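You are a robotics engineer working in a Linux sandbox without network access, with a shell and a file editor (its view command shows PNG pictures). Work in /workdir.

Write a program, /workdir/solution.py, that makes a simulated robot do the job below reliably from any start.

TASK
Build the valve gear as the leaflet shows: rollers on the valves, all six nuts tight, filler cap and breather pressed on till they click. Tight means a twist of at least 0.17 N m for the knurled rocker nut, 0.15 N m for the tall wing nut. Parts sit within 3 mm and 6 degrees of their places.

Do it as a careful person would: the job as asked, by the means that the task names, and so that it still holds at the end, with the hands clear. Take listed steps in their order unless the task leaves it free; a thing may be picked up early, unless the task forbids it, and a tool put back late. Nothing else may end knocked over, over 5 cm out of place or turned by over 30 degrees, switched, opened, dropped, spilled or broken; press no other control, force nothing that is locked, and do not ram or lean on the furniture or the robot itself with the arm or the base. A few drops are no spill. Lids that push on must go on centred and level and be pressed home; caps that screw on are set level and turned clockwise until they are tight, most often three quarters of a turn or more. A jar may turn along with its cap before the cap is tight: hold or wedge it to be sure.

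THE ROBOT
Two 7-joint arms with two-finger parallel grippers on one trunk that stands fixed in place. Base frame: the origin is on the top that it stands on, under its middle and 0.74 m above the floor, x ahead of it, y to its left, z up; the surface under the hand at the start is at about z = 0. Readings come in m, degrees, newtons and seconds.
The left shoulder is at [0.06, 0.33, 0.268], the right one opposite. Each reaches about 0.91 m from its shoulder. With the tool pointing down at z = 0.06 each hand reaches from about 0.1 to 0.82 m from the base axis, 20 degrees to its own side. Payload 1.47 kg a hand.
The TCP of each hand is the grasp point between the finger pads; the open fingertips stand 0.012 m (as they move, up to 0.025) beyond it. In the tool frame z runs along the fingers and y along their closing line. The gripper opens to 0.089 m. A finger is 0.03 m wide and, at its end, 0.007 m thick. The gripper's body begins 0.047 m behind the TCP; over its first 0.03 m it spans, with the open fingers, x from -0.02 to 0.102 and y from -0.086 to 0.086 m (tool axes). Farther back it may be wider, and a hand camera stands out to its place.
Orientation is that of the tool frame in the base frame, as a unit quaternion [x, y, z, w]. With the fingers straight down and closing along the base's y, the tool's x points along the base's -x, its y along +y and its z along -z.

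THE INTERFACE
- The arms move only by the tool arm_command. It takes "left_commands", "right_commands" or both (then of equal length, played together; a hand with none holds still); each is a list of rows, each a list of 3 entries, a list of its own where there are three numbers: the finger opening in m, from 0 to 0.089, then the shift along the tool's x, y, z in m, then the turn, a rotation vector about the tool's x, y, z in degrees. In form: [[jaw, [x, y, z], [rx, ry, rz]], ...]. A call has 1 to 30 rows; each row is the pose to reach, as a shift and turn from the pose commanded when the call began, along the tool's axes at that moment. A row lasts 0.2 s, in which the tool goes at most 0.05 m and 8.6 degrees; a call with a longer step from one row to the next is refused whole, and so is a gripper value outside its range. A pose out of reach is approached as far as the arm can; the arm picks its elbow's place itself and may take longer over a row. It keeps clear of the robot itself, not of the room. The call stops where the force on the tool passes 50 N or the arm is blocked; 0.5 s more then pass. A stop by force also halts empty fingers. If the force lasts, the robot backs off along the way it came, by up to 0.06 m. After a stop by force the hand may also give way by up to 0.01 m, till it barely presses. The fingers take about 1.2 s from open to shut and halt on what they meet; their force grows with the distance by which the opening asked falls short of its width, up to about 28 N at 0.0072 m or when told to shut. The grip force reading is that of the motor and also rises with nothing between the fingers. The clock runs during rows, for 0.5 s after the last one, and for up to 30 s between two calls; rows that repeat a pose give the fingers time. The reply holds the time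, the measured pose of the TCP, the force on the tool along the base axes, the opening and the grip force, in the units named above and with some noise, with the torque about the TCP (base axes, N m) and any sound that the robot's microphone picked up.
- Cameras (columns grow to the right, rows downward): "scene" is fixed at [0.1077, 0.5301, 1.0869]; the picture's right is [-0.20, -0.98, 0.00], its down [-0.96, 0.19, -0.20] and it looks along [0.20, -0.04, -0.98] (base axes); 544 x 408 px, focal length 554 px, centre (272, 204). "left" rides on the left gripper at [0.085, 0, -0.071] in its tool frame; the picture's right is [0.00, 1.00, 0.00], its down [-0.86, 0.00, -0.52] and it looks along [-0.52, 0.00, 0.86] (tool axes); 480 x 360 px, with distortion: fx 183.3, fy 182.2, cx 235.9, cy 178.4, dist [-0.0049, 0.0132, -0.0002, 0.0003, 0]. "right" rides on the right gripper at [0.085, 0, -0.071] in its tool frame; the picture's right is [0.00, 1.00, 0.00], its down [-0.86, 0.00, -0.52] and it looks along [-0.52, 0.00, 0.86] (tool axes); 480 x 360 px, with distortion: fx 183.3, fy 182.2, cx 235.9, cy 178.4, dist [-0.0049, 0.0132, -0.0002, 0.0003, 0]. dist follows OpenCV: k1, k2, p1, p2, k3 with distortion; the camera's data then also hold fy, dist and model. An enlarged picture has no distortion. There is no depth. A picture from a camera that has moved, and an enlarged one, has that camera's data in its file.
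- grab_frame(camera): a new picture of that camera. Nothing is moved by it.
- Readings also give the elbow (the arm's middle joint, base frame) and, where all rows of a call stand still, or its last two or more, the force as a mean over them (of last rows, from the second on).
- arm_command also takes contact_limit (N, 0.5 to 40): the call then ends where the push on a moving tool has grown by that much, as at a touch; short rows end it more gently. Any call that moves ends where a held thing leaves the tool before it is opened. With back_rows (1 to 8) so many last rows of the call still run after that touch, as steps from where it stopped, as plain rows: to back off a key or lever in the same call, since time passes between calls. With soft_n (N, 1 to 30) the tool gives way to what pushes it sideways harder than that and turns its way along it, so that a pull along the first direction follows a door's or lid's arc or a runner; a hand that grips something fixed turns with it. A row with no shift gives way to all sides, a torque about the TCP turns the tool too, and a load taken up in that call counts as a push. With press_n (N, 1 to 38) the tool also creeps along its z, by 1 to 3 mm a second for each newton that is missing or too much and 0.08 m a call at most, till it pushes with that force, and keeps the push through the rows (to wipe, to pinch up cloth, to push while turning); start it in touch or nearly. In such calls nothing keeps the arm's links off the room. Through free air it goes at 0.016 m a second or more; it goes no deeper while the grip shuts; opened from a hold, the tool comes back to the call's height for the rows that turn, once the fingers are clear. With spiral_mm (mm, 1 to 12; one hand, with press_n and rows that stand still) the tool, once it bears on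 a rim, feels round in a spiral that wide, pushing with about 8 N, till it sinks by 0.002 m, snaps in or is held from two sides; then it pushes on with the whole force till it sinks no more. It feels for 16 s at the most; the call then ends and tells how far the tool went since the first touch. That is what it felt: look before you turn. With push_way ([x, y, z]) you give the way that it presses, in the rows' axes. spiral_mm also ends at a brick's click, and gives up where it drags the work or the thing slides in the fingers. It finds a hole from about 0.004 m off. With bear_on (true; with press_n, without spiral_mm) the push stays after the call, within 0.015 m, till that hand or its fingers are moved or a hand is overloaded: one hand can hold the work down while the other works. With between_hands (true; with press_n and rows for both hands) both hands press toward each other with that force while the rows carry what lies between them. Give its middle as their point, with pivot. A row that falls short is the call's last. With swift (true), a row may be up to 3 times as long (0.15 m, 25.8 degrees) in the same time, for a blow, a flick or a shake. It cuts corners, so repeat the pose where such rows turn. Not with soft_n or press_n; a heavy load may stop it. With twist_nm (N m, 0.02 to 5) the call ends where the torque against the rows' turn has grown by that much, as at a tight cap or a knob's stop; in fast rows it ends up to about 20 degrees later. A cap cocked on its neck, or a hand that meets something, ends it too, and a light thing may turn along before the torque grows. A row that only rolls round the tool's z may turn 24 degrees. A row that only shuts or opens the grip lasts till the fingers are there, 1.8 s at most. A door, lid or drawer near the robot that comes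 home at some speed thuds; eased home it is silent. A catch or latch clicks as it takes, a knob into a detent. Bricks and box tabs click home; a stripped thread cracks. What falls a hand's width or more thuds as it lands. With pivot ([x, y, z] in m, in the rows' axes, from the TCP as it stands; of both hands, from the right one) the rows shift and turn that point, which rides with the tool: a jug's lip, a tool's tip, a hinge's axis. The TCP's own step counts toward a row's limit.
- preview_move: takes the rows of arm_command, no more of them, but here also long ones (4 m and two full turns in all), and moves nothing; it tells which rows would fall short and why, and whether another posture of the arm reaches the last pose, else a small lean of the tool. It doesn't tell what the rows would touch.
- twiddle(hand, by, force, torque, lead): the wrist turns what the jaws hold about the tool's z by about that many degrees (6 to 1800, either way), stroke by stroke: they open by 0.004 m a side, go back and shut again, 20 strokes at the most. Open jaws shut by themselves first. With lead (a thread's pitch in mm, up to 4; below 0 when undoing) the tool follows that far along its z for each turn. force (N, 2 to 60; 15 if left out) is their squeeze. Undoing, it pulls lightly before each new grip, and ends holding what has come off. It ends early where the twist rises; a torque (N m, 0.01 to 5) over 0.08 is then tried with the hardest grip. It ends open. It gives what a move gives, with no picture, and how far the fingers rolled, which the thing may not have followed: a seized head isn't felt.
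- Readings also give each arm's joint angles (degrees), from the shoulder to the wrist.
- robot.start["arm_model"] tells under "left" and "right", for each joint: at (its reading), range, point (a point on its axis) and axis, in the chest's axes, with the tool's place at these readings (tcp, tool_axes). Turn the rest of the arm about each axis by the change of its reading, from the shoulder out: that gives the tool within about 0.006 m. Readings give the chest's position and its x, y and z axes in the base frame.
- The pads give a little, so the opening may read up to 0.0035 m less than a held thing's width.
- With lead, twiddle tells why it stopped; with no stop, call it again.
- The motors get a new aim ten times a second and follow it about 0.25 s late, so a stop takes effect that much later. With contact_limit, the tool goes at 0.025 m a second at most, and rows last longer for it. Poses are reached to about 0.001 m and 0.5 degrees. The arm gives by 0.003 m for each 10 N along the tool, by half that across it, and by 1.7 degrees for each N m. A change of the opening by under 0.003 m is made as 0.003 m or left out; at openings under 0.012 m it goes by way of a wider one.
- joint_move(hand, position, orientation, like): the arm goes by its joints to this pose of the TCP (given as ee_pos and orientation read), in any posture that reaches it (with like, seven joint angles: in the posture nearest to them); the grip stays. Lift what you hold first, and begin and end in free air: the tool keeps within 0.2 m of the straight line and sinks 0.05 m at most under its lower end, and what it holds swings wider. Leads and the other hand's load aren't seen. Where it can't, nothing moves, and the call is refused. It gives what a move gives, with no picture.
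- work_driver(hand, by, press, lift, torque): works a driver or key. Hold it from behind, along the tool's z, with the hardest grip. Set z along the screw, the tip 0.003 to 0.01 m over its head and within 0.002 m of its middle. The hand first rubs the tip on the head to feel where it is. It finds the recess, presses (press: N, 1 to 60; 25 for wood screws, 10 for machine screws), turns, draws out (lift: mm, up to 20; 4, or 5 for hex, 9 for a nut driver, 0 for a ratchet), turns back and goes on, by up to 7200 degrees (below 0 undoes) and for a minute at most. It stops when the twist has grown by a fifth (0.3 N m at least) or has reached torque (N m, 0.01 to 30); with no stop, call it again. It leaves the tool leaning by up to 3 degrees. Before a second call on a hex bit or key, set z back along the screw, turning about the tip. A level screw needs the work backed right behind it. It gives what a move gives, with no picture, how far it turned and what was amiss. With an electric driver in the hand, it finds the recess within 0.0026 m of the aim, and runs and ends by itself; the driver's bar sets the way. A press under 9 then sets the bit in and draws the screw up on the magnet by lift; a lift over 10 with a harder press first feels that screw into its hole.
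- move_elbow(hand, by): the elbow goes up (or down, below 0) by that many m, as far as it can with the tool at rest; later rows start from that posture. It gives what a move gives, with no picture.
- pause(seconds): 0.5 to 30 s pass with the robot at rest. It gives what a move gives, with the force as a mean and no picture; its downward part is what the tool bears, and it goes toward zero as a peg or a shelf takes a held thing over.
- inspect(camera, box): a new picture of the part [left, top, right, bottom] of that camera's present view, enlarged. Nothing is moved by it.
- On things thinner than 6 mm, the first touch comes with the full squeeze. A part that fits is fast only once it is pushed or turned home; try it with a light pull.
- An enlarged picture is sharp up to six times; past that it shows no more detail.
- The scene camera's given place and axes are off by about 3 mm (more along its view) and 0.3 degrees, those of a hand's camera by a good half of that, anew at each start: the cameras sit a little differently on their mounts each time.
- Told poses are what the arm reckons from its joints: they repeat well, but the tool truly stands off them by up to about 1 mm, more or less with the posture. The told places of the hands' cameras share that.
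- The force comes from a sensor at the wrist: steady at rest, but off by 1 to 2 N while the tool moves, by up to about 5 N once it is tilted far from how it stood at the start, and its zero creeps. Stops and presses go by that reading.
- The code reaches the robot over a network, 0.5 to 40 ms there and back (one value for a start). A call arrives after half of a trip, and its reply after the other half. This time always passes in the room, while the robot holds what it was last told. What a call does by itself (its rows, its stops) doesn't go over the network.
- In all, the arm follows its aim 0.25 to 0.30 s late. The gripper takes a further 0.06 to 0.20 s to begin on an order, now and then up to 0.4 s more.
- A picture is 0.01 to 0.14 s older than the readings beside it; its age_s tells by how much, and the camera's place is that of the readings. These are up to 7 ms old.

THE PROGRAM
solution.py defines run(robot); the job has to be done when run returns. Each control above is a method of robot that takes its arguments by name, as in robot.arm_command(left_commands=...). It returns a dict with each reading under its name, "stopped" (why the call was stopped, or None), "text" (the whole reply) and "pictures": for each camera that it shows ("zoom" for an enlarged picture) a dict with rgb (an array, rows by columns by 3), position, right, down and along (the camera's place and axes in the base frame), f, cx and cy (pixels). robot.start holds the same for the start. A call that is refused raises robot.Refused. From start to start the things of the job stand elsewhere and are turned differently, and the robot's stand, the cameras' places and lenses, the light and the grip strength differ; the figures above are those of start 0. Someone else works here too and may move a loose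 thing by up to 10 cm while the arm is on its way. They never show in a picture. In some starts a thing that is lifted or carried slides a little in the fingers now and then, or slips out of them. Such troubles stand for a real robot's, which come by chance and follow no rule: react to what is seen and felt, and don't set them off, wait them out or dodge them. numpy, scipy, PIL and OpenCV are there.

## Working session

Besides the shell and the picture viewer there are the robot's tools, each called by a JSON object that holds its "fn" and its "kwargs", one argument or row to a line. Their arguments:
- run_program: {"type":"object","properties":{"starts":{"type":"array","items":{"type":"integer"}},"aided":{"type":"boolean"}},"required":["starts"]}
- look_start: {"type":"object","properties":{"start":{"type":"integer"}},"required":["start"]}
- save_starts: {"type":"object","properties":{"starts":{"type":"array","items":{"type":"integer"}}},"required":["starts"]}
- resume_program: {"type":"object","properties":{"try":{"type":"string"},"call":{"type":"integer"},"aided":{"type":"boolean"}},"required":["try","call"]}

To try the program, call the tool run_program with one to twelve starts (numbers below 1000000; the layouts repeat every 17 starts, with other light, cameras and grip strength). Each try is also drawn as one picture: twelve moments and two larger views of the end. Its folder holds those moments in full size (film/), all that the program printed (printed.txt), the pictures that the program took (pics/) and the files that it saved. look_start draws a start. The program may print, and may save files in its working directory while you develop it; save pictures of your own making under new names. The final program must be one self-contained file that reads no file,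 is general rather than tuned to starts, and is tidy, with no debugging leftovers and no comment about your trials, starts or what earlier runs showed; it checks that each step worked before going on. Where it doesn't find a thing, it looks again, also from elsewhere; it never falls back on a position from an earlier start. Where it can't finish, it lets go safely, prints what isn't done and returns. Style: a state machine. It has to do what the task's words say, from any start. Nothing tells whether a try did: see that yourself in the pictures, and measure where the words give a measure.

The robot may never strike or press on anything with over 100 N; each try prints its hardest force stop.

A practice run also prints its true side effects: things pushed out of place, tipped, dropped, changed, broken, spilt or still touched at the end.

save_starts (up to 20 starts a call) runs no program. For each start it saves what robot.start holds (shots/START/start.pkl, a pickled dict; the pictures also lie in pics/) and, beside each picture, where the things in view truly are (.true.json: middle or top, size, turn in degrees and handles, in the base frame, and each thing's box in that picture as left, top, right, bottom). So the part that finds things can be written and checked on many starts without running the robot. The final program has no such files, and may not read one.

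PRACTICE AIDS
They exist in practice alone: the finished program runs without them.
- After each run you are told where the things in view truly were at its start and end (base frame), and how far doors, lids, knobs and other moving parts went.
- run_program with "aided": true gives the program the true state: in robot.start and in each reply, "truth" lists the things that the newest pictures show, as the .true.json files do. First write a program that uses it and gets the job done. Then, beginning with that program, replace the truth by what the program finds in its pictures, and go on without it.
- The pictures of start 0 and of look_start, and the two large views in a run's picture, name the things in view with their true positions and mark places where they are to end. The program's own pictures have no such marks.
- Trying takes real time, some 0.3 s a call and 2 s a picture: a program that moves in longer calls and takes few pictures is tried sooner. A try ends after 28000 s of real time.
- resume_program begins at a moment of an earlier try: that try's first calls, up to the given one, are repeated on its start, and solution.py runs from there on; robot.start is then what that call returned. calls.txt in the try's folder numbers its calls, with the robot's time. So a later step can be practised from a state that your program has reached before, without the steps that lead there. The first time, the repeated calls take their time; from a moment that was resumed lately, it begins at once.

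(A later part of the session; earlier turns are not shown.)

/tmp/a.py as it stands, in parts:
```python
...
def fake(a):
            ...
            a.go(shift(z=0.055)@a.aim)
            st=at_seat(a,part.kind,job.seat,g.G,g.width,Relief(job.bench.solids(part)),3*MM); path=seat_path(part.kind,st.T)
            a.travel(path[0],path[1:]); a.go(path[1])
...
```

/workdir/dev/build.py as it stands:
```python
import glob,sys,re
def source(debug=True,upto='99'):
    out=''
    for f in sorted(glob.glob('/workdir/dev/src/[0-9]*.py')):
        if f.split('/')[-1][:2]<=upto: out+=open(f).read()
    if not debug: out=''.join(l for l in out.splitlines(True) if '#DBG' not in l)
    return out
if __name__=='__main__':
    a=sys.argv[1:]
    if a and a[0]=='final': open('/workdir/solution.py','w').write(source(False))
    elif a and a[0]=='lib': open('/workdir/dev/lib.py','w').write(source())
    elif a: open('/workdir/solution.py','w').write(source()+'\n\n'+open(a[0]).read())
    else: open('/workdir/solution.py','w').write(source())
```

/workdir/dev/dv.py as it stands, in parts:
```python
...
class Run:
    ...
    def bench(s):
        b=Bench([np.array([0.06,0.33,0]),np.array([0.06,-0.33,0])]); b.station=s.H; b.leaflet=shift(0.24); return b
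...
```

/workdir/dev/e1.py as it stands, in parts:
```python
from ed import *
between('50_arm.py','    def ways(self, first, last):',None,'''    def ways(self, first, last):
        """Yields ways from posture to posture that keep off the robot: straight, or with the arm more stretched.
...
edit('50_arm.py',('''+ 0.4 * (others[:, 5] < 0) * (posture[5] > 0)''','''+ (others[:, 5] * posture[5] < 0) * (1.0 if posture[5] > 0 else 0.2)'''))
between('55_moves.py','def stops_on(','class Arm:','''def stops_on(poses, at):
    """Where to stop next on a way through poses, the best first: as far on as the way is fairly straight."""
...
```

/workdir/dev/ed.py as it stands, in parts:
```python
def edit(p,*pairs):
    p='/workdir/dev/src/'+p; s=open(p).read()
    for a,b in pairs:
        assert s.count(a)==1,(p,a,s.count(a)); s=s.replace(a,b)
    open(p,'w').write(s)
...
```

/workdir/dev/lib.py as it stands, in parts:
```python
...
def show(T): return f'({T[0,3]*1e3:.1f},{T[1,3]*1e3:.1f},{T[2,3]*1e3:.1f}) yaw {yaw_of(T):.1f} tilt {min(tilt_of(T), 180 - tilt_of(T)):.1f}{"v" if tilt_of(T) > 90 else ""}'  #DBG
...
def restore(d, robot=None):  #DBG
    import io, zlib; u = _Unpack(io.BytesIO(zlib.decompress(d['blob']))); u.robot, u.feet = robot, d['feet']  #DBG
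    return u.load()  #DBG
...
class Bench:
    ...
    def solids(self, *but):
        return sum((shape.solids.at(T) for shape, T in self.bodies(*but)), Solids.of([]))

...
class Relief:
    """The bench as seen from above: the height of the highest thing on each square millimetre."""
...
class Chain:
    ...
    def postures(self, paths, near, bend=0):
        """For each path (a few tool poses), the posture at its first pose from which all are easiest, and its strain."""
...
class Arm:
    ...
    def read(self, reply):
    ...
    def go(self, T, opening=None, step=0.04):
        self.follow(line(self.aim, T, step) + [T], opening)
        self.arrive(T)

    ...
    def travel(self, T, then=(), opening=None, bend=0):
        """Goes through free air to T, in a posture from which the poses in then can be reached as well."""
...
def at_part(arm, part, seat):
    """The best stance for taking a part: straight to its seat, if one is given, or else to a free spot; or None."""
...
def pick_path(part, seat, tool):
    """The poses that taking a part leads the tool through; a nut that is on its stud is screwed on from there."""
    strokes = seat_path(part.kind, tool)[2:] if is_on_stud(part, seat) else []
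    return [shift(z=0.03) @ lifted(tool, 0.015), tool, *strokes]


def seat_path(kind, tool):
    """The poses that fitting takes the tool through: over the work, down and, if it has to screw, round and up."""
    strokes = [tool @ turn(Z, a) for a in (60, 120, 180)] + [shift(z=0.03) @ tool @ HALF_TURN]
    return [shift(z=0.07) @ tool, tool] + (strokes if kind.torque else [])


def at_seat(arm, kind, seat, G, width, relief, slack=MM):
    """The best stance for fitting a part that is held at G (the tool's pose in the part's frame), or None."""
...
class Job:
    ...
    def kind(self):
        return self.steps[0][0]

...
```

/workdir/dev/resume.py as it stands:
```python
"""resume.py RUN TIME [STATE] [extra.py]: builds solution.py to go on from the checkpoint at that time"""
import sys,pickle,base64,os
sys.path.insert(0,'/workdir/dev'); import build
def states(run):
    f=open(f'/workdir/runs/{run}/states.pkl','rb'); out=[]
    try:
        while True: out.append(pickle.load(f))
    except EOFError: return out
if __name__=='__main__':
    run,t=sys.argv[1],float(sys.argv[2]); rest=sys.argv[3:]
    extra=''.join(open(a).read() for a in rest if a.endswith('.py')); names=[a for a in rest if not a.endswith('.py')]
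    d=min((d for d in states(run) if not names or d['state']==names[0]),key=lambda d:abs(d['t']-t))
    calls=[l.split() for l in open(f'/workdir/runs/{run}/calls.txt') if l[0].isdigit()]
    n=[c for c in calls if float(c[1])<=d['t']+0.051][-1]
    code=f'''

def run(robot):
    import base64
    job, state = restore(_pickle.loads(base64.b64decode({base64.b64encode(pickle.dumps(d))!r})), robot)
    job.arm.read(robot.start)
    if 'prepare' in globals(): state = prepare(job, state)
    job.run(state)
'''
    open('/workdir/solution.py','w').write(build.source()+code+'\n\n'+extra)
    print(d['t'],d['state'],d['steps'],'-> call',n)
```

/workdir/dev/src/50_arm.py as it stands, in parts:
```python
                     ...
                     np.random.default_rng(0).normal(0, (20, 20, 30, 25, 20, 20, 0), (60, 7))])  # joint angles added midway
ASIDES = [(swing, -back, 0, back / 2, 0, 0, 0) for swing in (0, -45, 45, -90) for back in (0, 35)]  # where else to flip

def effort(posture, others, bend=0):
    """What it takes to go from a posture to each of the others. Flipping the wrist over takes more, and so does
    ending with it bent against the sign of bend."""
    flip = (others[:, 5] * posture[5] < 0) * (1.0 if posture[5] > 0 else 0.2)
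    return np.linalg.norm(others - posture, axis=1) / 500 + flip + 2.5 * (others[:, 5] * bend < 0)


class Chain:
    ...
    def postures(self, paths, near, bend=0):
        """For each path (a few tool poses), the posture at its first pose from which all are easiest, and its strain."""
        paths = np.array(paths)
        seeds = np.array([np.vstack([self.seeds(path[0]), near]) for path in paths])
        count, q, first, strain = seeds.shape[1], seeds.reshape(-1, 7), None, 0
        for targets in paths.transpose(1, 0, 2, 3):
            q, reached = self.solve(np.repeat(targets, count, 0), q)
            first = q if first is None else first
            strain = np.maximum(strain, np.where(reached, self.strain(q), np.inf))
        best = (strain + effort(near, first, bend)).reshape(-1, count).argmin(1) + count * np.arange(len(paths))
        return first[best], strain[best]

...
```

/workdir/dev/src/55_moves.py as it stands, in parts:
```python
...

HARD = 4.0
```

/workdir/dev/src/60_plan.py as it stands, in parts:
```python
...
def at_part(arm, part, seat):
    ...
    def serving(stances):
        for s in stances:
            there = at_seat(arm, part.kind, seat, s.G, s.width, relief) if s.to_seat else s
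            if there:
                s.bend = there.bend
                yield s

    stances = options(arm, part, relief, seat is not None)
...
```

```bash
cd /workdir; cat dev/src/70_job.py
```

```text
# ---------------------------------------------------------------- the job

class State(Enum):
    GET_READY = auto()
    SEARCH = auto()
    IDENTIFY = auto()
    CHOOSE = auto()
    MEASURE = auto()
    PLAN = auto()
    PICK = auto()
    LAY_DOWN = auto()
    FIT = auto()
    FASTEN = auto()
    CHECK = auto()
    RECOVER = auto()
    FINISH = auto()


PATIENCE = 20  # how many setbacks one part may take


class Job:
    """The state machine: each state is a method that does its step, checks it and names the next state."""

    def __init__(self, robot):
        self.bench = Bench([Chain(robot.start, side).foot for side in ("left", "right")])
        self.arm, self.idle_arm = Arm(robot, "left", self.bench), Arm(robot, "right", self.bench)
        self.steps = [(kind, seat) for kind in LEAFLET_ORDER for seat in kind.seats]
        self.part = self.stance = self.origin = self.lost_at = None
        self.to_seat, self.eyes = True, []  # whether the part is bound for its seat; where the bench was searched from
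        self.searches = self.setbacks = self.retries = 0  # since a part was last found, fitted, picked

    @property
    def kind(self):
        return self.steps[0][0]

    @property
    def seat(self):
        return self.bench.station @ self.steps[0][1]

    @property
    def goal(self):
        """The chosen part's seat, or None if it is only to be moved."""
        return self.seat if self.to_seat else None

    def run(self, state=State.GET_READY):
        while state:
            say(f"{self.arm.reply['t']:.0f} cpu{_time.process_time():.0f} {state.name} {len(self.steps)} {self.part.kind.name if self.part else ''}")  #DBG
            checkpoint(self, state)  #DBG
            try:
                state = getattr(self, state.name.lower())()
            except Trouble as trouble:
                say('TROUBLE', state.name, trouble)  #DBG
                self.setbacks += 1
                state = None if state is State.FINISH else State.RECOVER if self.setbacks < PATIENCE else State.FINISH
        if self.steps:
            left = Counter(kind.name for kind, _ in self.steps)
            print("Not done:", ", ".join(f"{name} ({count})" for name, count in left.items()))

    # -- finding the station and the parts

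    def get_ready(self):
        arm, bench = self.arm, self.bench
        self.idle_arm.travel(shift(0.25, -0.6, 0.36) @ tool_down(150))
        for x, y in ((0.36, 0.3), (0.36, 0.05), (0.36, 0.52), (0.44, 0.2)):
            arm.travel(shift(x, y, 0.42) @ tool_down(180, 20))
            wide = arm.picture()
            station = find_station(wide)
            if station is not None:
                bench.station, bench.leaflet, arm.chain.wall = station, find_leaflet(wide, station), station @ WALL
                say('leaflet', show(bench.leaflet))  #DBG
                break
        else:
            raise Trouble("the head is not in sight")
        bench.parts = [Part(kind, bench.station @ home) for kind in LEAFLET_ORDER for home in kind.homes]
        self.spot(wide, [COVERS, GASKETS])
        views = []
        for yaw in (180, 90, 0, 270):
            views.append(arm.look(corners(HEAD, bench.station), 0.27, 0.0, [v.eye for v in views[-1:]], yaw, at=HEAD))
        bench.station, arm.mount = calibrate(views, bench.station)
        say('calibrated', show(bench.station), (arm.mount[:3, 3] / MM).round(1))  #DBG
        for part, home in zip(bench.parts, (home for kind in LEAFLET_ORDER for home in kind.homes)):
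            part.T = bench.station @ home
        return State.SEARCH

    def search(self):
        """Looks the bench over, each time from other places; after the first time, only till nothing is missing."""
        arm, bench, earlier = self.arm, self.bench, list(self.eyes)
        grid = carry(bench.station, box_of_shifts((340, 340, 0), 20) + 0.012 * Z)
        grid = grid[bench.within(grid) & bench.covers(grid) & (grid[:, 0] > -0.02)]
        grid = grid[HEAD.solids.at(bench.station).distance(grid) > 0]
        close = np.linalg.norm(grid[:, None] - grid, axis=2) < 0.13
        urge = np.ones(len(grid))
        if self.lost_at is not None:
            urge += 20 * np.exp(-0.5 * (np.linalg.norm(grid - self.lost_at, axis=1) / 0.07) ** 2)
        self.searches, self.setbacks = self.searches + 1, self.setbacks + 1
        if self.searches > 1:
            bench.mirages = []
        while (close @ urge).max() > 2.5 and (not earlier or bench.missing()):
            i = np.argmax((close @ urge) * (1 - 0.5 * np.linalg.norm(grid - arm.T[:3, 3], axis=1)))
            targets = grid[close[i] & (urge > 0)]
            urge[close[i]] = np.maximum(0, urge[close[i]] - 0.35)
            try:
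                picture = arm.look(np.vstack([targets, grid[i]]), 0.33, 0.06, earlier[-12:], opening=0.03)
            except Trouble:
                urge[close[i]] = 0
                continue
            self.eyes.append(picture.eye)
            self.spot(picture, self.sought())
            seen = np.ones(len(grid), bool)
            for offset in (0.03 * X, -0.03 * X, 0.03 * Y, -0.03 * Y):
                seen &= picture.inside(picture.project(grid + offset)) & ~picture.hand.hide(grid + offset, picture.eye)
            fixed = bench.solids(*bench.loose())
            urge[seen & ~fixed.hide(grid + 0.015 * Z, picture.eye)] = 0
        self.lost_at = None
        if self.searches > 1 and bench.missing():
            self.search_station()
        return State.IDENTIFY

    def search_station(self):
        """Notes guesses at where a missing part is: on a stand, in its seat or somewhere on the head."""
        bench = self.bench
        picture = self.arm.look(corners(HEAD, bench.station), 0.25, 0.01, self.eyes[-1:], opening=0.03, at=HEAD)
        self.eyes.append(picture.eye)
        for kind in bench.missing():
            stands = [bench.station @ home for home in kind.homes] + ([self.seat] if kind is self.kind else [])
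            guesses = guesses_on_head(picture, kind, bench) if kind.is_small else []
            for guess in guesses + [Part(kind, T, 0.7) for T in stands]:
                bench.note(guess)

    def sought(self, *also):
        """The kinds that an unknown thing may be: those that are missing, and small ones that may have been moved."""
        return [kind for kind in LEAFLET_ORDER if kind in (*also, *self.bench.missing())
                or kind.is_small and not kind.homes and self.bench.loose(kind)]

    def spot(self, picture, kinds):
        """Notes the parts that a picture just taken shows, enlarging each small thing to tell what it is."""
        bench, tried, more = self.bench, [], True
        while more:
            more = False
            for pixel, length, choice in list(sightings(picture, bench, kinds)):
                point = picture.on_level(pixel, 0.01)
                if (not choice or not bench.covers(point[None])[0]
                        or any(span(pixel, at) < 4 and set(choice) <= set(others) for at, others in tried)):
                    continue
                tried.append((pixel, choice))
                view = self.arm.picture(point[None], length / 2 * MM + 0.02) if choice[0].is_small else picture
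                part = recognised([view], choice, point, length, bench, bench.solids(*bench.unsure()))
                more |= bench.note(part) and part.is_sure

    def identify(self):
        """While a part is missing, takes a close look at the things that may be it."""
        bench = self.bench
        say('known:', *(f'{p.kind.name[-5:]} {(p.centre / MM).round().astype(int).tolist()} {p.clarity:.2f};' for p in bench.loose() if not p.kind.homes))  #DBG
        doubtful = [part for part in bench.loose() if not part.is_sure or not part.measured and not part.stands
                    and (bench.surplus(part.kind) > 0 or self.searches > 2)]
        if bench.missing() and doubtful:
            self.examine(min(doubtful, key=lambda part: abs(part.clarity - 1) - 0.3 * (part.kind in bench.missing())))
            return State.IDENTIFY
        bench.parts = [part for part in bench.parts if part.is_sure]
        if bench.missing() and self.searches < 2:
            return State.SEARCH
        if not bench.loose(self.kind):
            raise Trouble(f"no {self.kind.name} is in sight")
        self.searches = 0
        return State.CHOOSE

    def choose(self):
        if not self.steps or self.setbacks >= PATIENCE:
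            return State.FINISH
        parts = self.bench.loose(self.kind)
        if not parts:
            return State.SEARCH
        self.part = min(parts, key=lambda part: (span(part.centre, self.seat[:3, 3]) > 0.06,
                                                 part.setbacks - part.measured - part.clarity))
        self.to_seat = True
        return State.MEASURE

    def measure(self):
        """Finds the exact pose of the chosen part, and of the parts beside it."""
        kind = self.part.kind
        for part in [self.part] + self.bench.neighbours(self.part, 0.03):
            if not part.measured and (part is self.part or not part.stands):
                self.examine(part)
            if self.part not in self.bench.loose(kind):
                return State.CHOOSE
        return State.PLAN

    def examine(self, part):
        """Fits a part to close pictures from several sides. It may turn out to be another kind, or not to be there."""
        arm, bench, kind = self.arm, self.bench, part.kind
        others, pictures = bench.solids(part, *bench.unsure()), []

        def look(guess):
            pictures.append(arm.look(corners(guess.shape, guess.T), 0.17 + 1.2 * guess.shape.reach,
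                                     0.015 if guess.is_sure else 0.03, [p.eye for p in pictures], at=part, opening=0.04))

        look(part)
        look(part)
        fit = standing_fit(pictures, part, others) if part.stands else full_fit(pictures, kind, part.centre, bench, others)
        say('  examined', kind.name, [p.name for p in pictures], fit, 'from', show(part.T))  #DBG
        found = Part(kind, tidied(kind, fit.T), fit.clarity(kind))
        if found.clarity < 1.2 and kind.is_small:
            other = recognised(pictures, [k for k in self.sought(kind) if k.is_small], part.centre, 50, bench, others)
            found = max(found, other, key=lambda guess: guess.clarity)
        if found.is_sure and tilt_of(found.T) > 2:
            with suppress(Trouble):
                look(found)
            fit = polished(pictures, found.shape, [found.T], bench, others)
            found.T = tidied(found.kind, fit.T)
            say('  third view', pictures[-1].name, fit)  #DBG
        bench.forget(part)
        if found.is_sure and found.kind.is_small and not bench.can_lie(found): say('  impossible', found.kind.name, show(found.T), found.clarity)  #DBG
        if bench.is_known(found) or not found.is_sure or found.kind.is_small and not bench.can_lie(found):
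            self.lost_at = part.centre if part.is_sure else self.lost_at
            return
        bench.mirages.pop()
        bench.parts.append(part)
        part.kind, part.clarity, part.measured = found.kind, found.clarity, True
        part.T = shift(z=max(0.0, -carry(found.T, found.shape.cloud)[:, 2].min())) @ found.T

    # -- taking a part

    def plan(self):
        """Chooses a grasp: straight to the seat if one serves, else by way of a free spot, else a neighbour first."""
        arm, bench, part = self.arm, self.bench, self.part
        if self.to_seat and sits(part.kind, part.T, self.seat) and (part.is_fast or not part.kind.fastening):
            return self.next_step()
        if is_on_stud(part, self.goal):
            part.T = shift(*self.seat[:2, 3], part.T[2, 3]) @ turn(Z, yaw_of(part.T))
        beside = [other for other in bench.neighbours(part, 0.03) if other.measured]
        on_top = [other for other in beside if lies_on(other, part)]
        if not on_top:
            self.stance = at_part(arm, part, self.goal)
            if self.stance:
                self.to_seat = self.stance.to_seat
                say('  plan', 'seat' if self.to_seat else 'move', show(self.stance.T), 'G', show(self.stance.G), 'w', self.stance.width, 'open', self.stance.opening, round(self.stance.cost, 1))  #DBG
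                return State.PICK
        part.setbacks, part.measured = part.setbacks + 1, False
        if not beside or part.setbacks > 3:
            raise Trouble(f"no grasp reaches the {part.kind.name}")
        self.part, self.to_seat = (on_top or beside)[0], False
        return State.MEASURE

    def pick(self):
        arm, bench, part, grasp = self.arm, self.bench, self.part, self.stance
        bench.failed_tools.append(grasp.T)
        stays, (above, *then) = is_on_stud(part, self.goal), pick_path(part, self.goal, grasp.T)
        arm.travel(above, then, grasp.opening, grasp.bend)
        picture, others = arm.picture(corners(part.shape, part.T), 0.015), bench.solids(part)
        start = slide([picture], part.shape, part.T, box_of_shifts((2, 2, 0), 1), 0.8, others)
        fit = Fit.of([picture], part.shape, start, stiffness((1.5, 1.5, 0.3, 0.1, 0.1, 1.5)), others, prior=part.T)
        say('  pre-grasp', picture.name, fit, ((fit.T[:3, 3] - part.T[:3, 3]) / MM).round(1))  #DBG
        part.measured = False
        if fit.edges < part.kind.plain - 0.1:
            bench.failed_tools.pop()
            raise Trouble(f"the {part.kind.name} is no longer where it was")
        tool, part.T = fit.T @ inverse(part.T) @ grasp.T, fit.T
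        arm.go(shift(z=0.012) @ lifted(tool, 0.015))
        if not arm.feel(lifted(tool, 0.015), 5, 0.004):
            arm.feel(tool, 5, 0.003)
        if arm.off(tool) > 0.003:
            raise Trouble(f"the fingers were stopped {arm.off(tool):.3f} m short of the {part.kind.name}")
        arm.jaw(0.0)
        say('  gripped', arm.width, arm.force, ((arm.T[:3, 3] - tool[:3, 3]) / MM).round(1))  #DBG
        if not grasp.width - 0.005 < arm.width < grasp.width + (0.003 if self.to_seat else 0.007):
            part.setbacks += arm.width < 0.002
            raise Trouble(f"the fingers did not close on the {part.kind.name}")
        hold = inverse(arm.T) @ tool @ inverse(grasp.G)
        hold[1, 3] = inverse(grasp.G)[1, 3]
        arm.load, arm.hold, arm.held_width = part, hold, grasp.width
        self.origin, self.retries = part.T, 0
        if stays:
            return State.FASTEN
        if arm.feel(shift(z=0.03) @ arm.aim, 12, 0.004):
            raise Trouble(f"the {part.kind.name} did not come up")
        bench.failed_tools.pop()
        arm.go(shift(z=0.025) @ arm.aim)
        self.measure_hold()
        return State.FIT if self.to_seat else State.LAY_DOWN

    def measure_hold(self, margin=0.015):
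        """Finds how the part sits in the fingers, which it may have slid in; gives the picture."""
        arm, part = self.arm, self.arm.load
        shape, others = part.shape, self.bench.solids(part)
        if arm.width < arm.held_width - 0.0055:
            raise Trouble(f"the {part.kind.name} has slipped")
< truncated 40 characters >ape, part.T), margin)
        fit = Fit.of([picture], shape, part.T, stiffness((0.6, 0.2, 0.3, 0.2, 0.2, 0.5), arm.T), others)
        poses = [about_centre(shape, part.T, arm.T[:3, 1] * a) for a in (0, -6, 6, -14, 14, -25, 25, -40, 40)]
        poses = best_shifts([picture], shape, poses, box_of_shifts((12, 0, 12), 1.5, arm.T), 1.2, others, 2)
        pads = arm.T @ shift(z=fingertip(arm.width) - 0.003)
        slid = best_of([Fit.of([picture], shape, T, stiffness((4, 0.4, 4, 1, 8, 2), arm.T), others) for T in poses]
                       + [Fit.of([picture], shape, pads @ turn(X, a) @ inverse(pads) @ part.T,
                                 stiffness((3, 1, 3, 3, 6, 3), arm.T), others,
                                 tolerances=(4, 4, 3, 3, 2, 2, 1.5, 1, 0.7, 0.5)) for a in part.kind.rolls])
        say('  true', true_of(picture, part))  #DBG
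        say('  hold', picture.name, *(f'{f} {((inverse(arm.T) @ f.T - arm.hold)[:3, 3] / MM).round(1)} {spin_of(inverse(arm.T) @ f.T @ inverse(arm.hold)).round(1)}' for f in (fit, slid)))  #DBG
        if slid.merit > fit.merit + (0 if fit.edges < min(part.kind.plain, slid.edges - 0.18) else 70):
            self.to_seat &= part.stands or span(spin_of(slid.T @ inverse(fit.T))) < 12
            fit = slid
        if fit.edges < part.kind.plain - 0.2:
            raise Trouble(f"the {part.kind.name} does not show in the fingers")
        arm.hold, part.T = inverse(arm.T) @ fit.T, fit.T
        return picture

    def let_go(self, opening, rise=0.05):
        """Opens the fingers and draws them up gently, giving way to what they then bear on."""
        arm, top = self.arm, self.arm.aim[2, 3] + rise
        arm.load = None
        arm.jaw(opening)
        for _ in range(4):
            arm.go(pose(arm.T[:3, 3] + np.clip(arm.force, -3, 3) * (1, 1, 0) * 0.1 * MM, arm.aim[:3, :3]))
            if not arm.feel(raised(arm.aim, top), 8, 0.005):
                return
            say('  caught', show(arm.T), arm.force)  #DBG
        raise Trouble("the fingers are caught")

    def lay_down(self):
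        """Lays the part on a free spot, to take it better from there."""
        arm, part, found = self.arm, self.arm.load, at_rest(self.arm)
        if not found:
            raise Trouble(f"there is no place to lay the {part.kind.name}")
        self.bench.failed_tools.append(found.T)
        arm.travel(shift(z=0.04) @ found.T, [found.T])
        arm.feel(shift(z=-0.002) @ found.T, 3, 0.003)
        say('  laid', show(part.T), arm.force)  #DBG
        self.bench.failed_tools.pop()
        part.T, part.moves = self.bench.levelled(part.shape, part.T), part.moves + 1
        self.setbacks += 1
        self.let_go(found.opening)
        return State.CHOOSE

    # -- fitting a part

    def fit(self):
        """Lines the part up over its seat by sight and lowers it until it bears."""
        arm, bench, part, kind = self.arm, self.bench, self.part, self.kind
        if self.retries:
            self.measure_hold()
        self.stance = at_seat(arm, kind, self.seat, inverse(arm.hold), arm.held_width, Relief(bench.solids(part)), 3 * MM)
        if not self.stance:
            return State.LAY_DOWN
        path = seat_path(kind, self.stance.T)
        arm.travel(path[0], path[1:])
        seat, arm.sounds = self.seat, ""
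        for _ in range(1 if kind.fall else 2):
            seat = self.line_up(seat)
            arm.feel(shift(z=kind.fall or -0.002) @ seat @ inverse(arm.hold), 6)
            say(f'  lowered to {(part.T[2, 3] - seat[2, 3]) / MM:.1f}', arm.force, arm.reply['left_torque'], (arm.reply['stopped'] or '')[:40])  #DBG
            if self.is_threaded(seat) if kind.fall else self.goes_in(seat):
                return State.FASTEN
            arm.go(shift(z=max(0.004, seat[2, 3] + kind.entry + 0.006 - part.T[2, 3])) @ arm.aim, step=0.01)
        raise Trouble(f"the {kind.name} does not go home")

    def goes_in(self, seat):
        """Whether the part is in its hole or on its stud; where it bears on the rim, feels round for the way in."""
        kind, wiggle = self.kind, np.linspace(0.5, 2.5, 25) * np.sin(np.linspace(0, 6 * np.pi, 25))
        wanted = seat[2, 3] + (kind.entry - 0.002 if kind.fastening else 0.002)
        for options in [{"spiral_mm": 3}] + ([] if kind.is_round else [{"turns": wiggle}]):
            if self.part.T[2, 3] > wanted:
                self.arm.push(6, **options)
                say(f'  {list(options)[0]} to {(self.part.T[2, 3] - seat[2, 3]) / MM:.1f}', self.arm.reply['stopped'], self.arm.force)  #DBG
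        return self.part.T[2, 3] < wanted

    def is_threaded(self, seat):
        """Whether both holes of the gasket are on their studs. It gives way in the pads, so only a look tells."""
        self.measure_hold()
        say('  holes', ((carry(self.part.T, np.outer(END_STUDS, Y) * MM)[:, 2] - seat[2, 3]) / MM).round(1), self.arm.width)  #DBG
        return carry(self.part.T, np.outer(END_STUDS, Y) * MM)[:, 2].max() < seat[2, 3] + self.kind.entry - 0.0035

    def line_up(self, seat):
        """Brings the part just above its seat, measuring both in one picture; gives the seat as seen from there."""
        arm, bench, part, kind = self.arm, self.bench, self.part, self.kind
        over = shift(z=kind.entry + 0.005)
        for _ in range(4):
            seat = nearest_likeness(kind, seat, part.T)
            tool = over @ seat @ inverse(arm.hold)
            arm.go(pose((*tool[:2, 3], max(tool[2, 3], arm.T[2, 3])), tool[:3, :3]), step=0.02)
            if arm.off(tool) > 0.003 and arm.feel(tool, 4, 0.004):
                arm.go(shift(z=0.01) @ arm.aim)
            picture = self.measure_hold(0.04)
            if not self.to_seat:
                raise Trouble(f"the {kind.name} has turned in the fingers")
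            head = Fit.of([picture], HEAD, bench.station, stiffness((1.5, 1.5, 0.5, 0.15, 0.15, 0.2)), bench.solids(HEAD))
            seat = nearest_likeness(kind, head.T @ self.steps[0][1], part.T)
            error = np.abs(corners(part.shape, over @ seat) - corners(part.shape, part.T))[:, :2].max()
            say('  head', head, ((head.T - bench.station)[:3, 3] / MM).round(1), f'error {error / MM:.1f}')  #DBG
            if error < 0.003:
                arm.go(over @ seat @ inverse(arm.hold))
                return seat
        raise Trouble(f"the {kind.name} cannot be lined up")

    def fasten(self):
        """Makes the part fast or just lets it go; one that has to fall the last bit is then measured anew."""
        if self.kind.fastening:
            getattr(self, self.kind.fastening)()
        else:
            self.let_go(self.stance.opening)
        if self.kind.fall:
            self.part.T, self.setbacks = shift(z=-self.kind.fall / 2) @ self.part.T, self.setbacks + 1
            return State.CHOOSE
        return State.CHECK

    def twiddle(self):
        """Runs a knurled nut down its stud till it is tight, setting the hand to the nut's height now and then."""
        arm, part, bottom = self.arm, self.part, self.seat[2, 3]
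        arm.load, height, grip = None, min(part.T[2, 3] - bottom, NUT_THREAD), self.kind.grips[0]
        above_nut = (grip.middle[2] - grip.depth) * MM + fingertip(grip.width * MM)
        for _ in range(12):
            reply = arm.call("twiddle", hand=arm.side, by=540, lead=NUT_PITCH / MM, torque=self.kind.torque + 0.05)
            say('  twiddle', show(arm.T), f'{((arm.T @ arm.hold)[2, 3] - self.seat[2, 3]) / MM:.1f}', reply.get('fingers rolled'), reply['stopped'], arm.sounds, arm.width)  #DBG
            height = max(0.0, height - NUT_PITCH * reply["fingers rolled"] / 360)
            part.T = pose((*part.T[:2, 3], bottom + height), part.T[:3, :3])
            part.is_fast = "torque asked for" in (reply["stopped"] or "")
            if reply["stopped"]:
                break
            arm.go(shift(z=part.T[2, 3] + above_nut - arm.T[2, 3]) @ arm.aim, arm.width)
        self.let_go(max(self.stance.opening, arm.width))
        if not part.is_fast:
            raise Trouble(f"the {part.kind.name} does not get tight")

    def strokes(self):
        """Screws a wing nut down by half turns, taking the fingers off and back in between, till it is tight."""
        arm, part, axis = self.arm, self.part, self.arm.aim
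        arm.load = None
        for _ in range(30):
            gone = wrap(spin_of(inverse(axis) @ arm.aim)[2] - 90) + 90
            if gone > 150:
                axis, gone = shift(z=-WING_PITCH / 2) @ axis, gone - 180
                arm.jaw(0.02)
                arm.rows([(0.02, (0, 0, -0.02), (0, 0, 0))] * 2)
                if arm.T[2, 3] < axis[2, 3] + 0.015:
                    break
                arm.rows([(0.02, (0, 0, 0), (0, 0, -19.9 * k)) for k in range(1, 10)])
                arm.go(axis @ turn(Z, gone))
                arm.jaw(0.0)
            if arm.width < 0.003:
                break
            turns = np.linspace(0, min(180 - gone, 179.5), 10)[1:]
            reply = arm.rows([(0.0, (0, 0, WING_PITCH * a / 360), (0, 0, a)) for a in turns], twist_nm=0.1)
            say('  stroke', show(arm.T), f'{((arm.T @ arm.hold)[2, 3] - self.seat[2, 3]) / MM:.1f}', arm.force, arm.torque, (reply['stopped'] or '')[:60])  #DBG
            part.is_fast = bool(reply["stopped"]) and self.nip_up()
            part.T = arm.T @ arm.hold
            if part.is_fast:
                break
        self.let_go(0.02)
        if not part.is_fast:
            raise Trouble(f"the {part.kind.name} does not get tight")

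    def nip_up(self):
        """Turns on in small steps; tells whether the twist at rest has passed that of a tight nut."""
        arm = self.arm
        for _ in range(10):
            arm.rows([(0.0, (0, 0, 0), (0, 0, min(k, 3))) for k in range(1, 7)])
            twist = arm.torque[2] + np.cross(arm.T[:3, 3] - self.seat[:3, 3], arm.force)[2]
            say('   nip', show(arm.T), arm.force, arm.torque, f'{twist:.3f}', arm.reply['stopped'], arm.sounds)  #DBG
            if arm.torque[2] > self.kind.torque + 0.06:
                return True
        return False

    def press(self):
        """Presses the part on till it clicks: in the fingers and, if that does not do, with their shut tips."""
        arm, part = self.arm, self.part
        part.is_fast = self.clicks(15, 20, 25)
        part.T = pose((*part.T[:2, 3], self.seat[2, 3]), part.T[:3, :3])
        self.let_go(self.stance.opening, 0.04)
        if part.is_fast:
            return
        tips = pose(carry(part.T, (0, 0, part.shape.cloud[:, 2].max() + fingertip(0.0))), arm.aim[:3, :3])
        arm.jaw(0.0)
        arm.go(shift(z=0.016) @ tips)
        arm.feel(shift(z=-0.004) @ tips, 4)
        part.is_fast = arm.T[2, 3] < tips[2, 3] + 0.007 and self.clicks(25, 31, 37)
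        arm.go(shift(z=0.04) @ arm.aim, step=0.015)
        if not part.is_fast:
            raise Trouble(f"the {part.kind.name} does not click")

    def clicks(self, *forces):
        """Presses down ever harder, till the click is heard; tells whether it was."""
        for force in forces:
            if "snap" not in self.arm.sounds:
                self.arm.push(force)
                say('  press', force, f'{(self.part.T[2, 3] - self.seat[2, 3]) / MM:.1f} {self.arm.T[2, 3] / MM:.1f}', self.arm.force, self.arm.sounds)  #DBG
        return "snap" in self.arm.sounds

    def check(self):
        """Looks whether the part, now let go, sits in its place; if that is not plain, also from other sides."""
        arm, part, kind = self.arm, self.part, self.kind
        seat, others = nearest_likeness(kind, self.seat, part.T), self.bench.solids(part)
        part.T, pictures = seat, [arm.picture(corners(part.shape, seat), 0.02)]
        while True:
            slack = (1.5, 1.5, 1, 1, 1, 4) if len(pictures) == 1 else (3, 3, 3, 3, 3, 6)
            fit = Fit.of(pictures, part.shape, seat, stiffness(slack), others)
            say('  check', [p.name for p in pictures], fit, ((fit.T - seat)[:3, 3] / MM).round(1), true_of(pictures[-1], part))  #DBG
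            if fit.edges > kind.plain - 0.05 and sits(kind, fit.T, seat):
                return self.next_step()
            if len(pictures) == 3:
                raise Trouble(f"the {kind.name} does not sit in its place")
            eyes = [picture.eye for picture in pictures]
            pictures.append(arm.look(corners(part.shape, seat), 0.17 + part.shape.reach, 0.015, eyes, at=part))

    def next_step(self):
        self.part.fitted, self.part, self.setbacks = True, None, 0
        self.steps.pop(0)
        return State.CHOOSE

    # -- when a step has failed

    def recover(self):
        """Goes on with the part if it is still in the fingers; else takes the hand away and looks for the part."""
        arm, bench, part = self.arm, self.bench, self.arm.load
        if bench.station is None:
            return State.GET_READY
        if part:
            arm.jaw(0.0)
            say('  holding', arm.width, arm.sounds, show(arm.T))  #DBG
        if part and arm.width > 0.002:
            self.retries += 1
            if arm.T[2, 3] < 0.2 and arm.feel(shift(z=0.04) @ arm.aim, 12, 0.004):
                self.let_go(min(arm.width + 0.008, WIDEST))
                return State.CHOOSE
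            is_sound = arm.width > arm.held_width - 0.0055
            return State.FIT if is_sound and self.to_seat and self.retries % 3 == 1 else State.LAY_DOWN
        arm.load = None
        if part:
            self.lose(part)
        elif self.part in bench.parts:
            self.part.setbacks += 0.5
            if self.part.setbacks > 2.5 and not self.part.stands and not self.part.is_fast:
                bench.forget(self.part)
        if arm.T[2, 3] < 0.2:
            if not part and arm.opening < 0.001 < arm.width:
                arm.jaw(min(arm.width + 0.008, WIDEST))
            arm.feel(arm.aim @ shift(z=-0.04), 10, 0.005)
        return State.IDENTIFY if part else State.CHOOSE

    def lose(self, part):
        """Notes where a part that has left the fingers is to be looked for: first where it may have dropped straight in."""
        self.bench.parts.remove(part)
        self.bench.mirages, self.lost_at, self.part = [], part.centre * (1, 1, 0), None
        for T in (self.origin, nearest_likeness(part.kind, self.seat, part.T) if part.kind is self.kind else self.origin):
            if span(T[:2, 3], part.T[:2, 3]) < 0.04:
                self.bench.note(Part(part.kind, T, 1.0))

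    def finish(self):
        """Puts down whatever is still in the fingers and takes the hand clear of the work."""
        arm = self.arm
        if arm.load:
            with suppress(Trouble):
                self.lay_down()
        if arm.load:
            with suppress(Trouble):
                arm.feel(shift(z=-arm.aim[2, 3]) @ arm.aim, 4, 0.005)
            self.let_go(min(arm.width + 0.012, WIDEST))
        arm.go(raised(arm.aim, 0.25))
        return None


def run(robot):
    Job(robot).run()
```

```bash
cd /workdir/dev; cat > /tmp/e.py <<'EOF'
from ed import *
edit('50_arm.py',("        best = (strain + effort(near, first, bend)).reshape(-1, count).argmin(1) + count * np.arange(len(paths))",
"        costs = strain + effort(near, first, bend) + 10 * (strain >= HARD)\n        best = costs.reshape(-1, count).argmin(1) + count * np.arange(len(paths))"),
("ASIDES = [","HARD = 4.0  # the strain from which a posture is not used\nASIDES = ["))
edit('55_moves.py',("\n\nHARD = 4.0",""))
EOF
PYTHONPATH=. python3 /tmp/e.py; cd ..; tail -5 dev/src/55_moves.py; python3 dev/build.py lib; python3 dev/build.py; python3 dev/lint.py; sed -i 's/st=at_seat(a,part.kind,job.seat,g.G,g.width,Relief(job.bench.solids(part)),3\*MM); path/st=at_seat(a,part.kind,job.seat,g.G,g.width,Relief(job.bench.solids(part)),3*MM)\n            if not st: out.append("NONE"); continue\n            path/' /tmp/a.py; (time ./py /tmp/a.py 030_start96 030_start98) 2>&1 | tail; 
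```

```text
                except Trouble as trouble:
                    say('view failed', trouble)  #DBG
                    tries += 1
        raise Trouble("the camera cannot be brought there")

unused globals ['restore']
unused methods ['persistent_id', 'reducer_override', 'persistent_load', 'get_ready', 'search', 'identify', 'choose', 'measure', 'plan', 'pick', 'fit', 'fasten', 'twiddle', 'strokes', 'press', 'check', 'recover', 'finish']
long lines []
  swing (204.0,176.0,168.6) yaw -179.8 tilt 0.1v [  77.  -61.  -28.  167.  -26.   73. -109.] -> (239.6,438.6,219.5) yaw 0.0 tilt 0.1v [  1. -63. -24. 160. -22.  82.  -7.] 1
030_start96 hrod +0.0+1.5; hrod +0.0+1.2; hrod -1.7-0.8; hrod +0.2+1.7; uide -0.7-1.2; uide +0.2+1.8; cker +0.8+0.1; cker -2.2-0.7; cker +0.2-1.0 FLIP; NONE; cker -1.6-0.8; cker +0.0-1.3 FLIP; cker -0.7-0.6;  nut +0.0+0.8; move;  nut -0.7-0.6;  nut -2.4-0.6;  nut +0.0+2.0; sket +0.4+1.2; over +0.0+1.7;  nut +0.0+0.8;  nut +1.2+0.3; move; ther +0.0+0.9;  cap +0.9+0.9
  swing (399.3,651.5,90.5) yaw 92.9 tilt 0.5v [-19.  13. -25. 127.   8.  42.  44.] -> (332.9,492.5,159.9) yaw -90.0 tilt 0.0v [ -31.  -28.    0.  148.    0.   60. -121.] 1
  swing (264.9,347.2,209.8) yaw -129.3 tilt 5.9v [  -9.  -65.    6.  166.    3.   74. -136.] -> (254.0,325.7,157.2) yaw -0.0 tilt 0.0v [  53.  -31.  -35.  145.  161.  -62. -149.] 2
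  swing (254.0,325.7,167.2) yaw -0.0 tilt 0.0v [  54.  -28.  -38.  148.  160.  -56. -149.] -> (290.1,588.5,219.3) yaw -165.0 tilt 0.0v [ 61. -19. -94. 106. 160. -74. -12.] 1
030_start98 hrod +0.0+0.0; hrod +0.1+0.0; hrod +0.2+0.2; hrod +0.2+0.2; uide +0.0+0.0; uide +0.0+0.0; uide +0.1+0.2; cker +0.3+0.0; move; cker +0.0+0.0; cker +0.0+0.0;  nut +0.0+0.1;  nut +0.0+0.0;  nut +0.3+0.0;  nut +0.0+0.0; sket +0.0+0.0; over +0.0+0.0;  nut +0.4+0.1;  nut -0.7-1.3; move;  nut +0.1+0.0; move; move; move; move;  nut +0.4+0.3; move; move

real	1m42.219s
user	1m37.610s
sys	0m1.773s
```

```bash
cd /workdir; cat > /tmp/b.py <<'EOF'
exec(open('/tmp/a.py').read().split("for name in sys.argv")[0])
S=states('030_start96'); n=0
for i,s in enumerate(S[:-1]):
    if getattr(s['state'],'name',s['state'])!='PLAN' or getattr(S[i+1]['state'],'name',S[i+1]['state'])!='PICK': continue
    n+=1
    if n not in (9,10,12): continue
    job,_=restore(s); a=job.arm; fake(a); part=job.part
    print('---',n,part.kind.name,show(part.T),'seat',show(job.seat),np.round(a.q))
    g=at_part(a,part,job.goal); print(show(g.T),show(g.G),g.bend,g.cost)
    relief=Relief(job.bench.solids(part))
    st=at_seat(a,part.kind,job.seat,g.G,g.width,relief); print('seat stance',show(st.T),st.cost,st.bend)
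    print(a.chain.postures([seat_path(part.kind,st.T)],a.q))
    above,*then=pick_path(part,job.goal,g.T)
    for b in (0,1,-1): print('pick',b,*(np.round(v,1) for v in a.chain.postures([[above,*then]],a.q,b)))
    a.travel(above,then,g.opening,g.bend); a.go(g.T); print('at pick',np.round(a.q))
    for b in (0,1,-1): print('seat',b,*(np.round(v,1) for v in a.chain.postures([seat_path(part.kind,st.T)],a.q,b)))
EOF
./py /tmp/b.py; grep -n "rocker" runs/030_start96/log.txt | cut -c1-200 | head -70
```

```text
--- 9 rocker (90.0,563.4,0.7) yaw -149.7 tilt 0.3 seat (239.7,322.7,78.0) yaw 0.0 tilt 0.1 [-65. -15.  -0. 149.  -5.  65. 101.]
(93.3,565.1,29.3) yaw -149.7 tilt 11.2v (-3.7,-0.0,28.6) yaw 0.0 tilt 11.2v -1 0.5866279464952563
seat stance (236.0,322.7,106.6) yaw 0.0 tilt 11.3v 3.0910419387241514 -1
(array([[ -38.2052,  -42.6855,   21.0792,  157.9953, -157.4466,  -53.9202,  146.9546]]), array([1.6904]))
pick 0 [[-77.5 -24.1   1.6 167.6 -10.7  44.7 142.3]] [0.2]
pick 1 [[-77.5 -24.1   1.6 167.6 -10.7  44.7 142.3]] [0.2]
pick -1 [[-111.9   10.6   44.2  140.1  158.8  -43.1  -20.5]] [0.7]
  swing (155.3,583.2,128.8) yaw 162.5 tilt 18.9v [-65. -15.  -0. 149.  -5.  65. 101.] -> (93.3,565.1,74.3) yaw -149.7 tilt 11.2v [-76. -40.   1. 155.  -7.  73. 138.] 1
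at pick [-80. -13.   3. 169. -14.  32. 146.]
seat 0 [[ -38.2  -42.7   21.1  158.  -157.4  -53.9  147. ]] [1.7]
seat 1 [[ -38.2  -42.7   21.1  158.  -157.4  -53.9  147. ]] [1.7]
seat -1 [[ -38.2  -42.7   21.1  158.  -157.4  -53.9  147. ]] [1.7]
--- 10 rocker (388.9,664.0,0.1) yaw -163.8 tilt 0.3 seat (239.6,362.7,78.0) yaw 0.0 tilt 0.1 [-39. -28.  20. 142.  -4.  60. -15.]
(389.0,663.9,32.8) yaw 16.2 tilt 0.3v (0.0,0.0,32.7) yaw -180.0 tilt 0.0v 0 0.2996939920770614
seat stance (239.6,362.7,110.7) yaw -180.0 tilt 0.1v 2.907666953083791 0
(array([[-56.5583, -80.2539,  36.2703, 166.9014,  35.6415,  90.808 , 131.1803]]), array([3.6771]))
pick 0 [[-45.4  12.9   0.1 128.1  -0.6  38.9 -28.7]] [0.]
pick 1 [[-45.4  12.9   0.1 128.1  -0.6  38.9 -28.7]] [0.]
pick -1 [[ -15.1   47.3  -49.4   91.1 -140.4  -60.3  120.6]] [0.7]
at pick [-52.  19.   6. 129.  -5.  32. -26.]
seat 0 [[-40.9 -71.7  26.  168.5  24.8  82.1 144.2]] [4.6]
seat 1 [[-40.9 -71.7  26.  168.5  24.8  82.1 144.2]] [4.6]
seat -1 [[ -60.6  -31.3   34.3  149.1 -160.1  -59.1  -40.9]] [4.1]
--- 12 rocker (299.5,472.0,0.3) yaw 161.9 tilt 0.2 seat (239.6,402.7,78.1) yaw 0.0 tilt 0.1 [ -16.  -28.  -58.  159.    5.   50. -117.]
(310.6,468.5,31.8) yaw -18.2 tilt 11.3v (-11.7,0.0,31.5) yaw -180.0 tilt 11.2v -1 1.6536906109317167
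seat stance (227.9,402.7,109.6) yaw -180.0 tilt 11.3v 3.8381064233924613 -1
(array([[ -61.4649,  -36.5822,   15.708 ,  155.8081, -158.0556,  -53.9676,  -60.2147]]), array([3.4264]))
pick 0 [[-27.  -13.    2.5 157.5  -9.8  44.3 -35.1]] [0.]
pick 1 [[-27.  -13.    2.5 157.5  -9.8  44.3 -35.1]] [0.]
pick -1 [[  27.9   26.8  -60.9  128.6 -159.8  -47.4  115.1]] [0.8]
  swing (226.8,545.5,102.5) yaw -45.4 tilt 30.2v [ -16.  -28.  -58.  159.    5.   50. -117.] -> (310.6,468.6,76.8) yaw -18.2 tilt 11.3v [-25. -28.   2. 147.  -7.  70. -39.] 1
at pick [-27.  -4.   2. 159. -13.  34. -32.]
seat 0 [[ -61.5  -36.6   15.7  155.8 -158.1  -54.   -60.2]] [3.4]
seat 1 [[ -61.5  -36.6   15.7  155.8 -158.1  -54.   -60.2]] [3.4]
seat -1 [[ -61.5  -36.6   15.7  155.8 -158.1  -54.   -60.2]] [3.4]
14:   recognised [22] 69 rocker <(387.6,665.4,0.9) yaw -163.5 tilt 1.9 m258 e0.73 t0.97> guide:-16 ocker:258 d nut:-2 ather:-76 r cap:96
17:   recognised [25] 62 rocker <(104.3,523.8,-1.3) yaw 161.2 tilt 8.2 m243 e0.80 t0.84> guide:102 ocker:243 d nut:-14 ather:-2 r cap:-2
18:   recognised [27] 75 rocker <(299.4,472.4,-0.2) yaw 161.9 tilt 2.9 m266 e0.71 t0.97> guide:-43 ocker:266 d nut:-6 ather:23 r cap:104
20:   recognised [29] 56 rocker <(162.5,420.6,-1.2) yaw 168.1 tilt 0.5 m304 e0.76 t0.92> guide:-37 ocker:304 d nut:-22 ather:-36 r cap:56
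155:372 cpu68 MEASURE 14 rocker
156:  examined rocker [271, 274] <(105.3,525.2,0.2) yaw 161.3 tilt 0.1 m434 e0.67 t0.89> from (104.3,523.8,-1.3) yaw 161.2 tilt 8.2
157:377 cpu71 PLAN 14 rocker
159:377 cpu73 PICK 14 rocker
164:393 cpu73 FIT 14 rocker
170:408 cpu74 FASTEN 14 rocker
171:411 cpu74 CHECK 14 rocker
174:411 cpu74 MEASURE 13 rocker
175:  examined rocker [299, 301] <(162.7,420.4,0.2) yaw 168.5 tilt 0.1 m513 e0.75 t0.90> from (162.5,420.6,-1.2) yaw 168.1 tilt 0.5
176:418 cpu78 PLAN 13 rocker
179:418 cpu79 PICK 13 rocker
185:446 cpu80 LAY_DOWN 13 rocker
187:456 cpu81 CHOOSE 13 rocker
188:456 cpu81 MEASURE 13 rocker
191:  examined rocker [328, 336] <(90.0,563.4,0.7) yaw -149.7 tilt 0.3 m518 e0.72 t0.94> from (89.9,562.8,0.0) yaw -149.9 tilt 0.0
192:471 cpu85 PLAN 13 rocker
194:471 cpu86 PICK 13 rocker
199:487 cpu86 FIT 13 rocker
205:510 cpu88 FASTEN 13 rocker
206:513 cpu88 CHECK 13 rocker
209:513 cpu88 MEASURE 12 rocker
211:  examined rocker [370, 372] <(388.9,664.0,0.1) yaw -163.8 tilt 0.3 m535 e0.72 t0.96> from (387.6,665.4,0.9) yaw -163.5 tilt 1.9
213:535 cpu96 PLAN 12 rocker
215:535 cpu97 PICK 12 rocker
220:551 cpu97 FIT 12 rocker
221:551 cpu97 LAY_DOWN 12 rocker
223:561 cpu98 CHOOSE 12 rocker
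224:561 cpu98 MEASURE 12 rocker
225:  examined rocker [394, 396] <(50.0,612.1,-0.0) yaw -149.8 tilt 0.3 m463 e0.68 t0.93> from (50.2,612.3,0.0) yaw -150.0 tilt 0.0
226:564 cpu101 PLAN 12 rocker
228:564 cpu102 PICK 12 rocker
234:587 cpu103 FIT 12 rocker
240:608 cpu103 FASTEN 12 rocker
241:610 cpu103 CHECK 12 rocker
244:610 cpu104 MEASURE 11 rocker
246:  examined rocker [432, 434] <(299.5,472.0,0.3) yaw 161.9 tilt 0.2 m467 e0.67 t0.97> from (299.4,472.4,-0.2) yaw 161.9 tilt 2.9
247:624 cpu108 PLAN 11 rocker
249:624 cpu108 PICK 11 rocker
252:TROUBLE PICK the rocker did not come up
253:638 cpu108 RECOVER 11 rocker
257:  examined rocker [447, 449] <(300.4,472.0,-0.8) yaw 162.5 tilt 5.5 m507 e0.71 t0.97> from (300.1,471.9,0.4) yaw 162.0 tilt 0.2
262:652 cpu112 MEASURE 11 rocker
263:652 cpu112 PLAN 11 rocker
265:652 cpu113 PICK 11 rocker
271:672 cpu114 FIT 11 rocker
277:692 cpu114 FASTEN 11 rocker
278:694 cpu114 CHECK 11 rocker
```

```bash
cd /workdir/dev; cat > /tmp/e.py <<'EOF'
from ed import *
edit('60_plan.py',("""        for s in stances:
            there = at_seat(arm, part.kind, seat, s.G, s.width, relief) if s.to_seat else s
            if there:
                s.bend = there.bend
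                yield s
""","""        ready = []
        for s in stances:
            while ready and ready[0].cost < s.cost + 0.7:
                yield ready.pop(0)
            there = at_seat(arm, part.kind, seat, s.G, s.width, relief) if s.to_seat else s
            if there:
                s.cost, s.bend = s.cost + s.to_seat * min(0.7 * there.cost, 2.5), there.bend
                ready = sorted(ready + [s], key=lambda s: s.cost)
        yield from ready
"""))
EOF
PYTHONPATH=. python3 /tmp/e.py; cd ..; python3 dev/build.py lib; (time ./py /tmp/a.py 030_start96 | grep -v swing) 2>&1 | tail & (time ./py /tmp/a.py 030_start95 | grep -v swing) 2>&1 | tail; wait
```

```text
030_start95 hrod +0.0+0.1; hrod +0.1+0.1; hrod +0.1+0.1; hrod +0.2+0.0; uide +0.9+0.1; uide -1.2-0.7; cker +0.0+0.2; cker +0.0+0.1; cker +0.0+0.0; cker +1.4-0.5 FLIP;  nut +0.0+0.1;  nut +0.0+0.1;  nut +0.0+0.0;  nut +0.0+0.0; sket +0.1+0.0; over +0.0+0.0;  nut +0.8+0.1;  nut +1.0+0.1;  nut -0.7-1.4; move; ther +0.1+0.1;  cap +2.1+0.2

real	0m51.948s
user	0m50.123s
sys	0m1.390s
030_start96 hrod +0.0+0.1; hrod +0.0+1.2; hrod -1.7-0.8; hrod +0.2+1.7; uide +0.0+0.3; uide +0.2+1.8; cker +0.8+0.1; cker -2.2-0.7; cker +0.2-1.0 FLIP; cker +0.1+0.3; cker +0.2+0.3; cker -0.7-0.6; cker -0.7-0.6;  nut +0.0+0.8; move;  nut -0.7-0.6;  nut -2.4-0.6;  nut +0.0+2.0; sket +0.0+1.2; over +0.0+1.7;  nut +0.0+0.8;  nut +1.2+0.3; move; ther +0.0+0.9;  cap +0.9+0.9

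real	1m7.832s
user	1m4.843s
sys	0m1.767s
```

```bash
cd /workdir; cp -r dev/src dev/src_031; python3 dev/build.py; python3 dev/lint.py
```

```text
unused globals ['restore']
unused methods ['persistent_id', 'reducer_override', 'persistent_load', 'get_ready', 'search', 'identify', 'choose', 'measure', 'plan', 'pick', 'fit', 'fasten', 'twiddle', 'strokes', 'press', 'check', 'recover', 'finish']
long lines []
```

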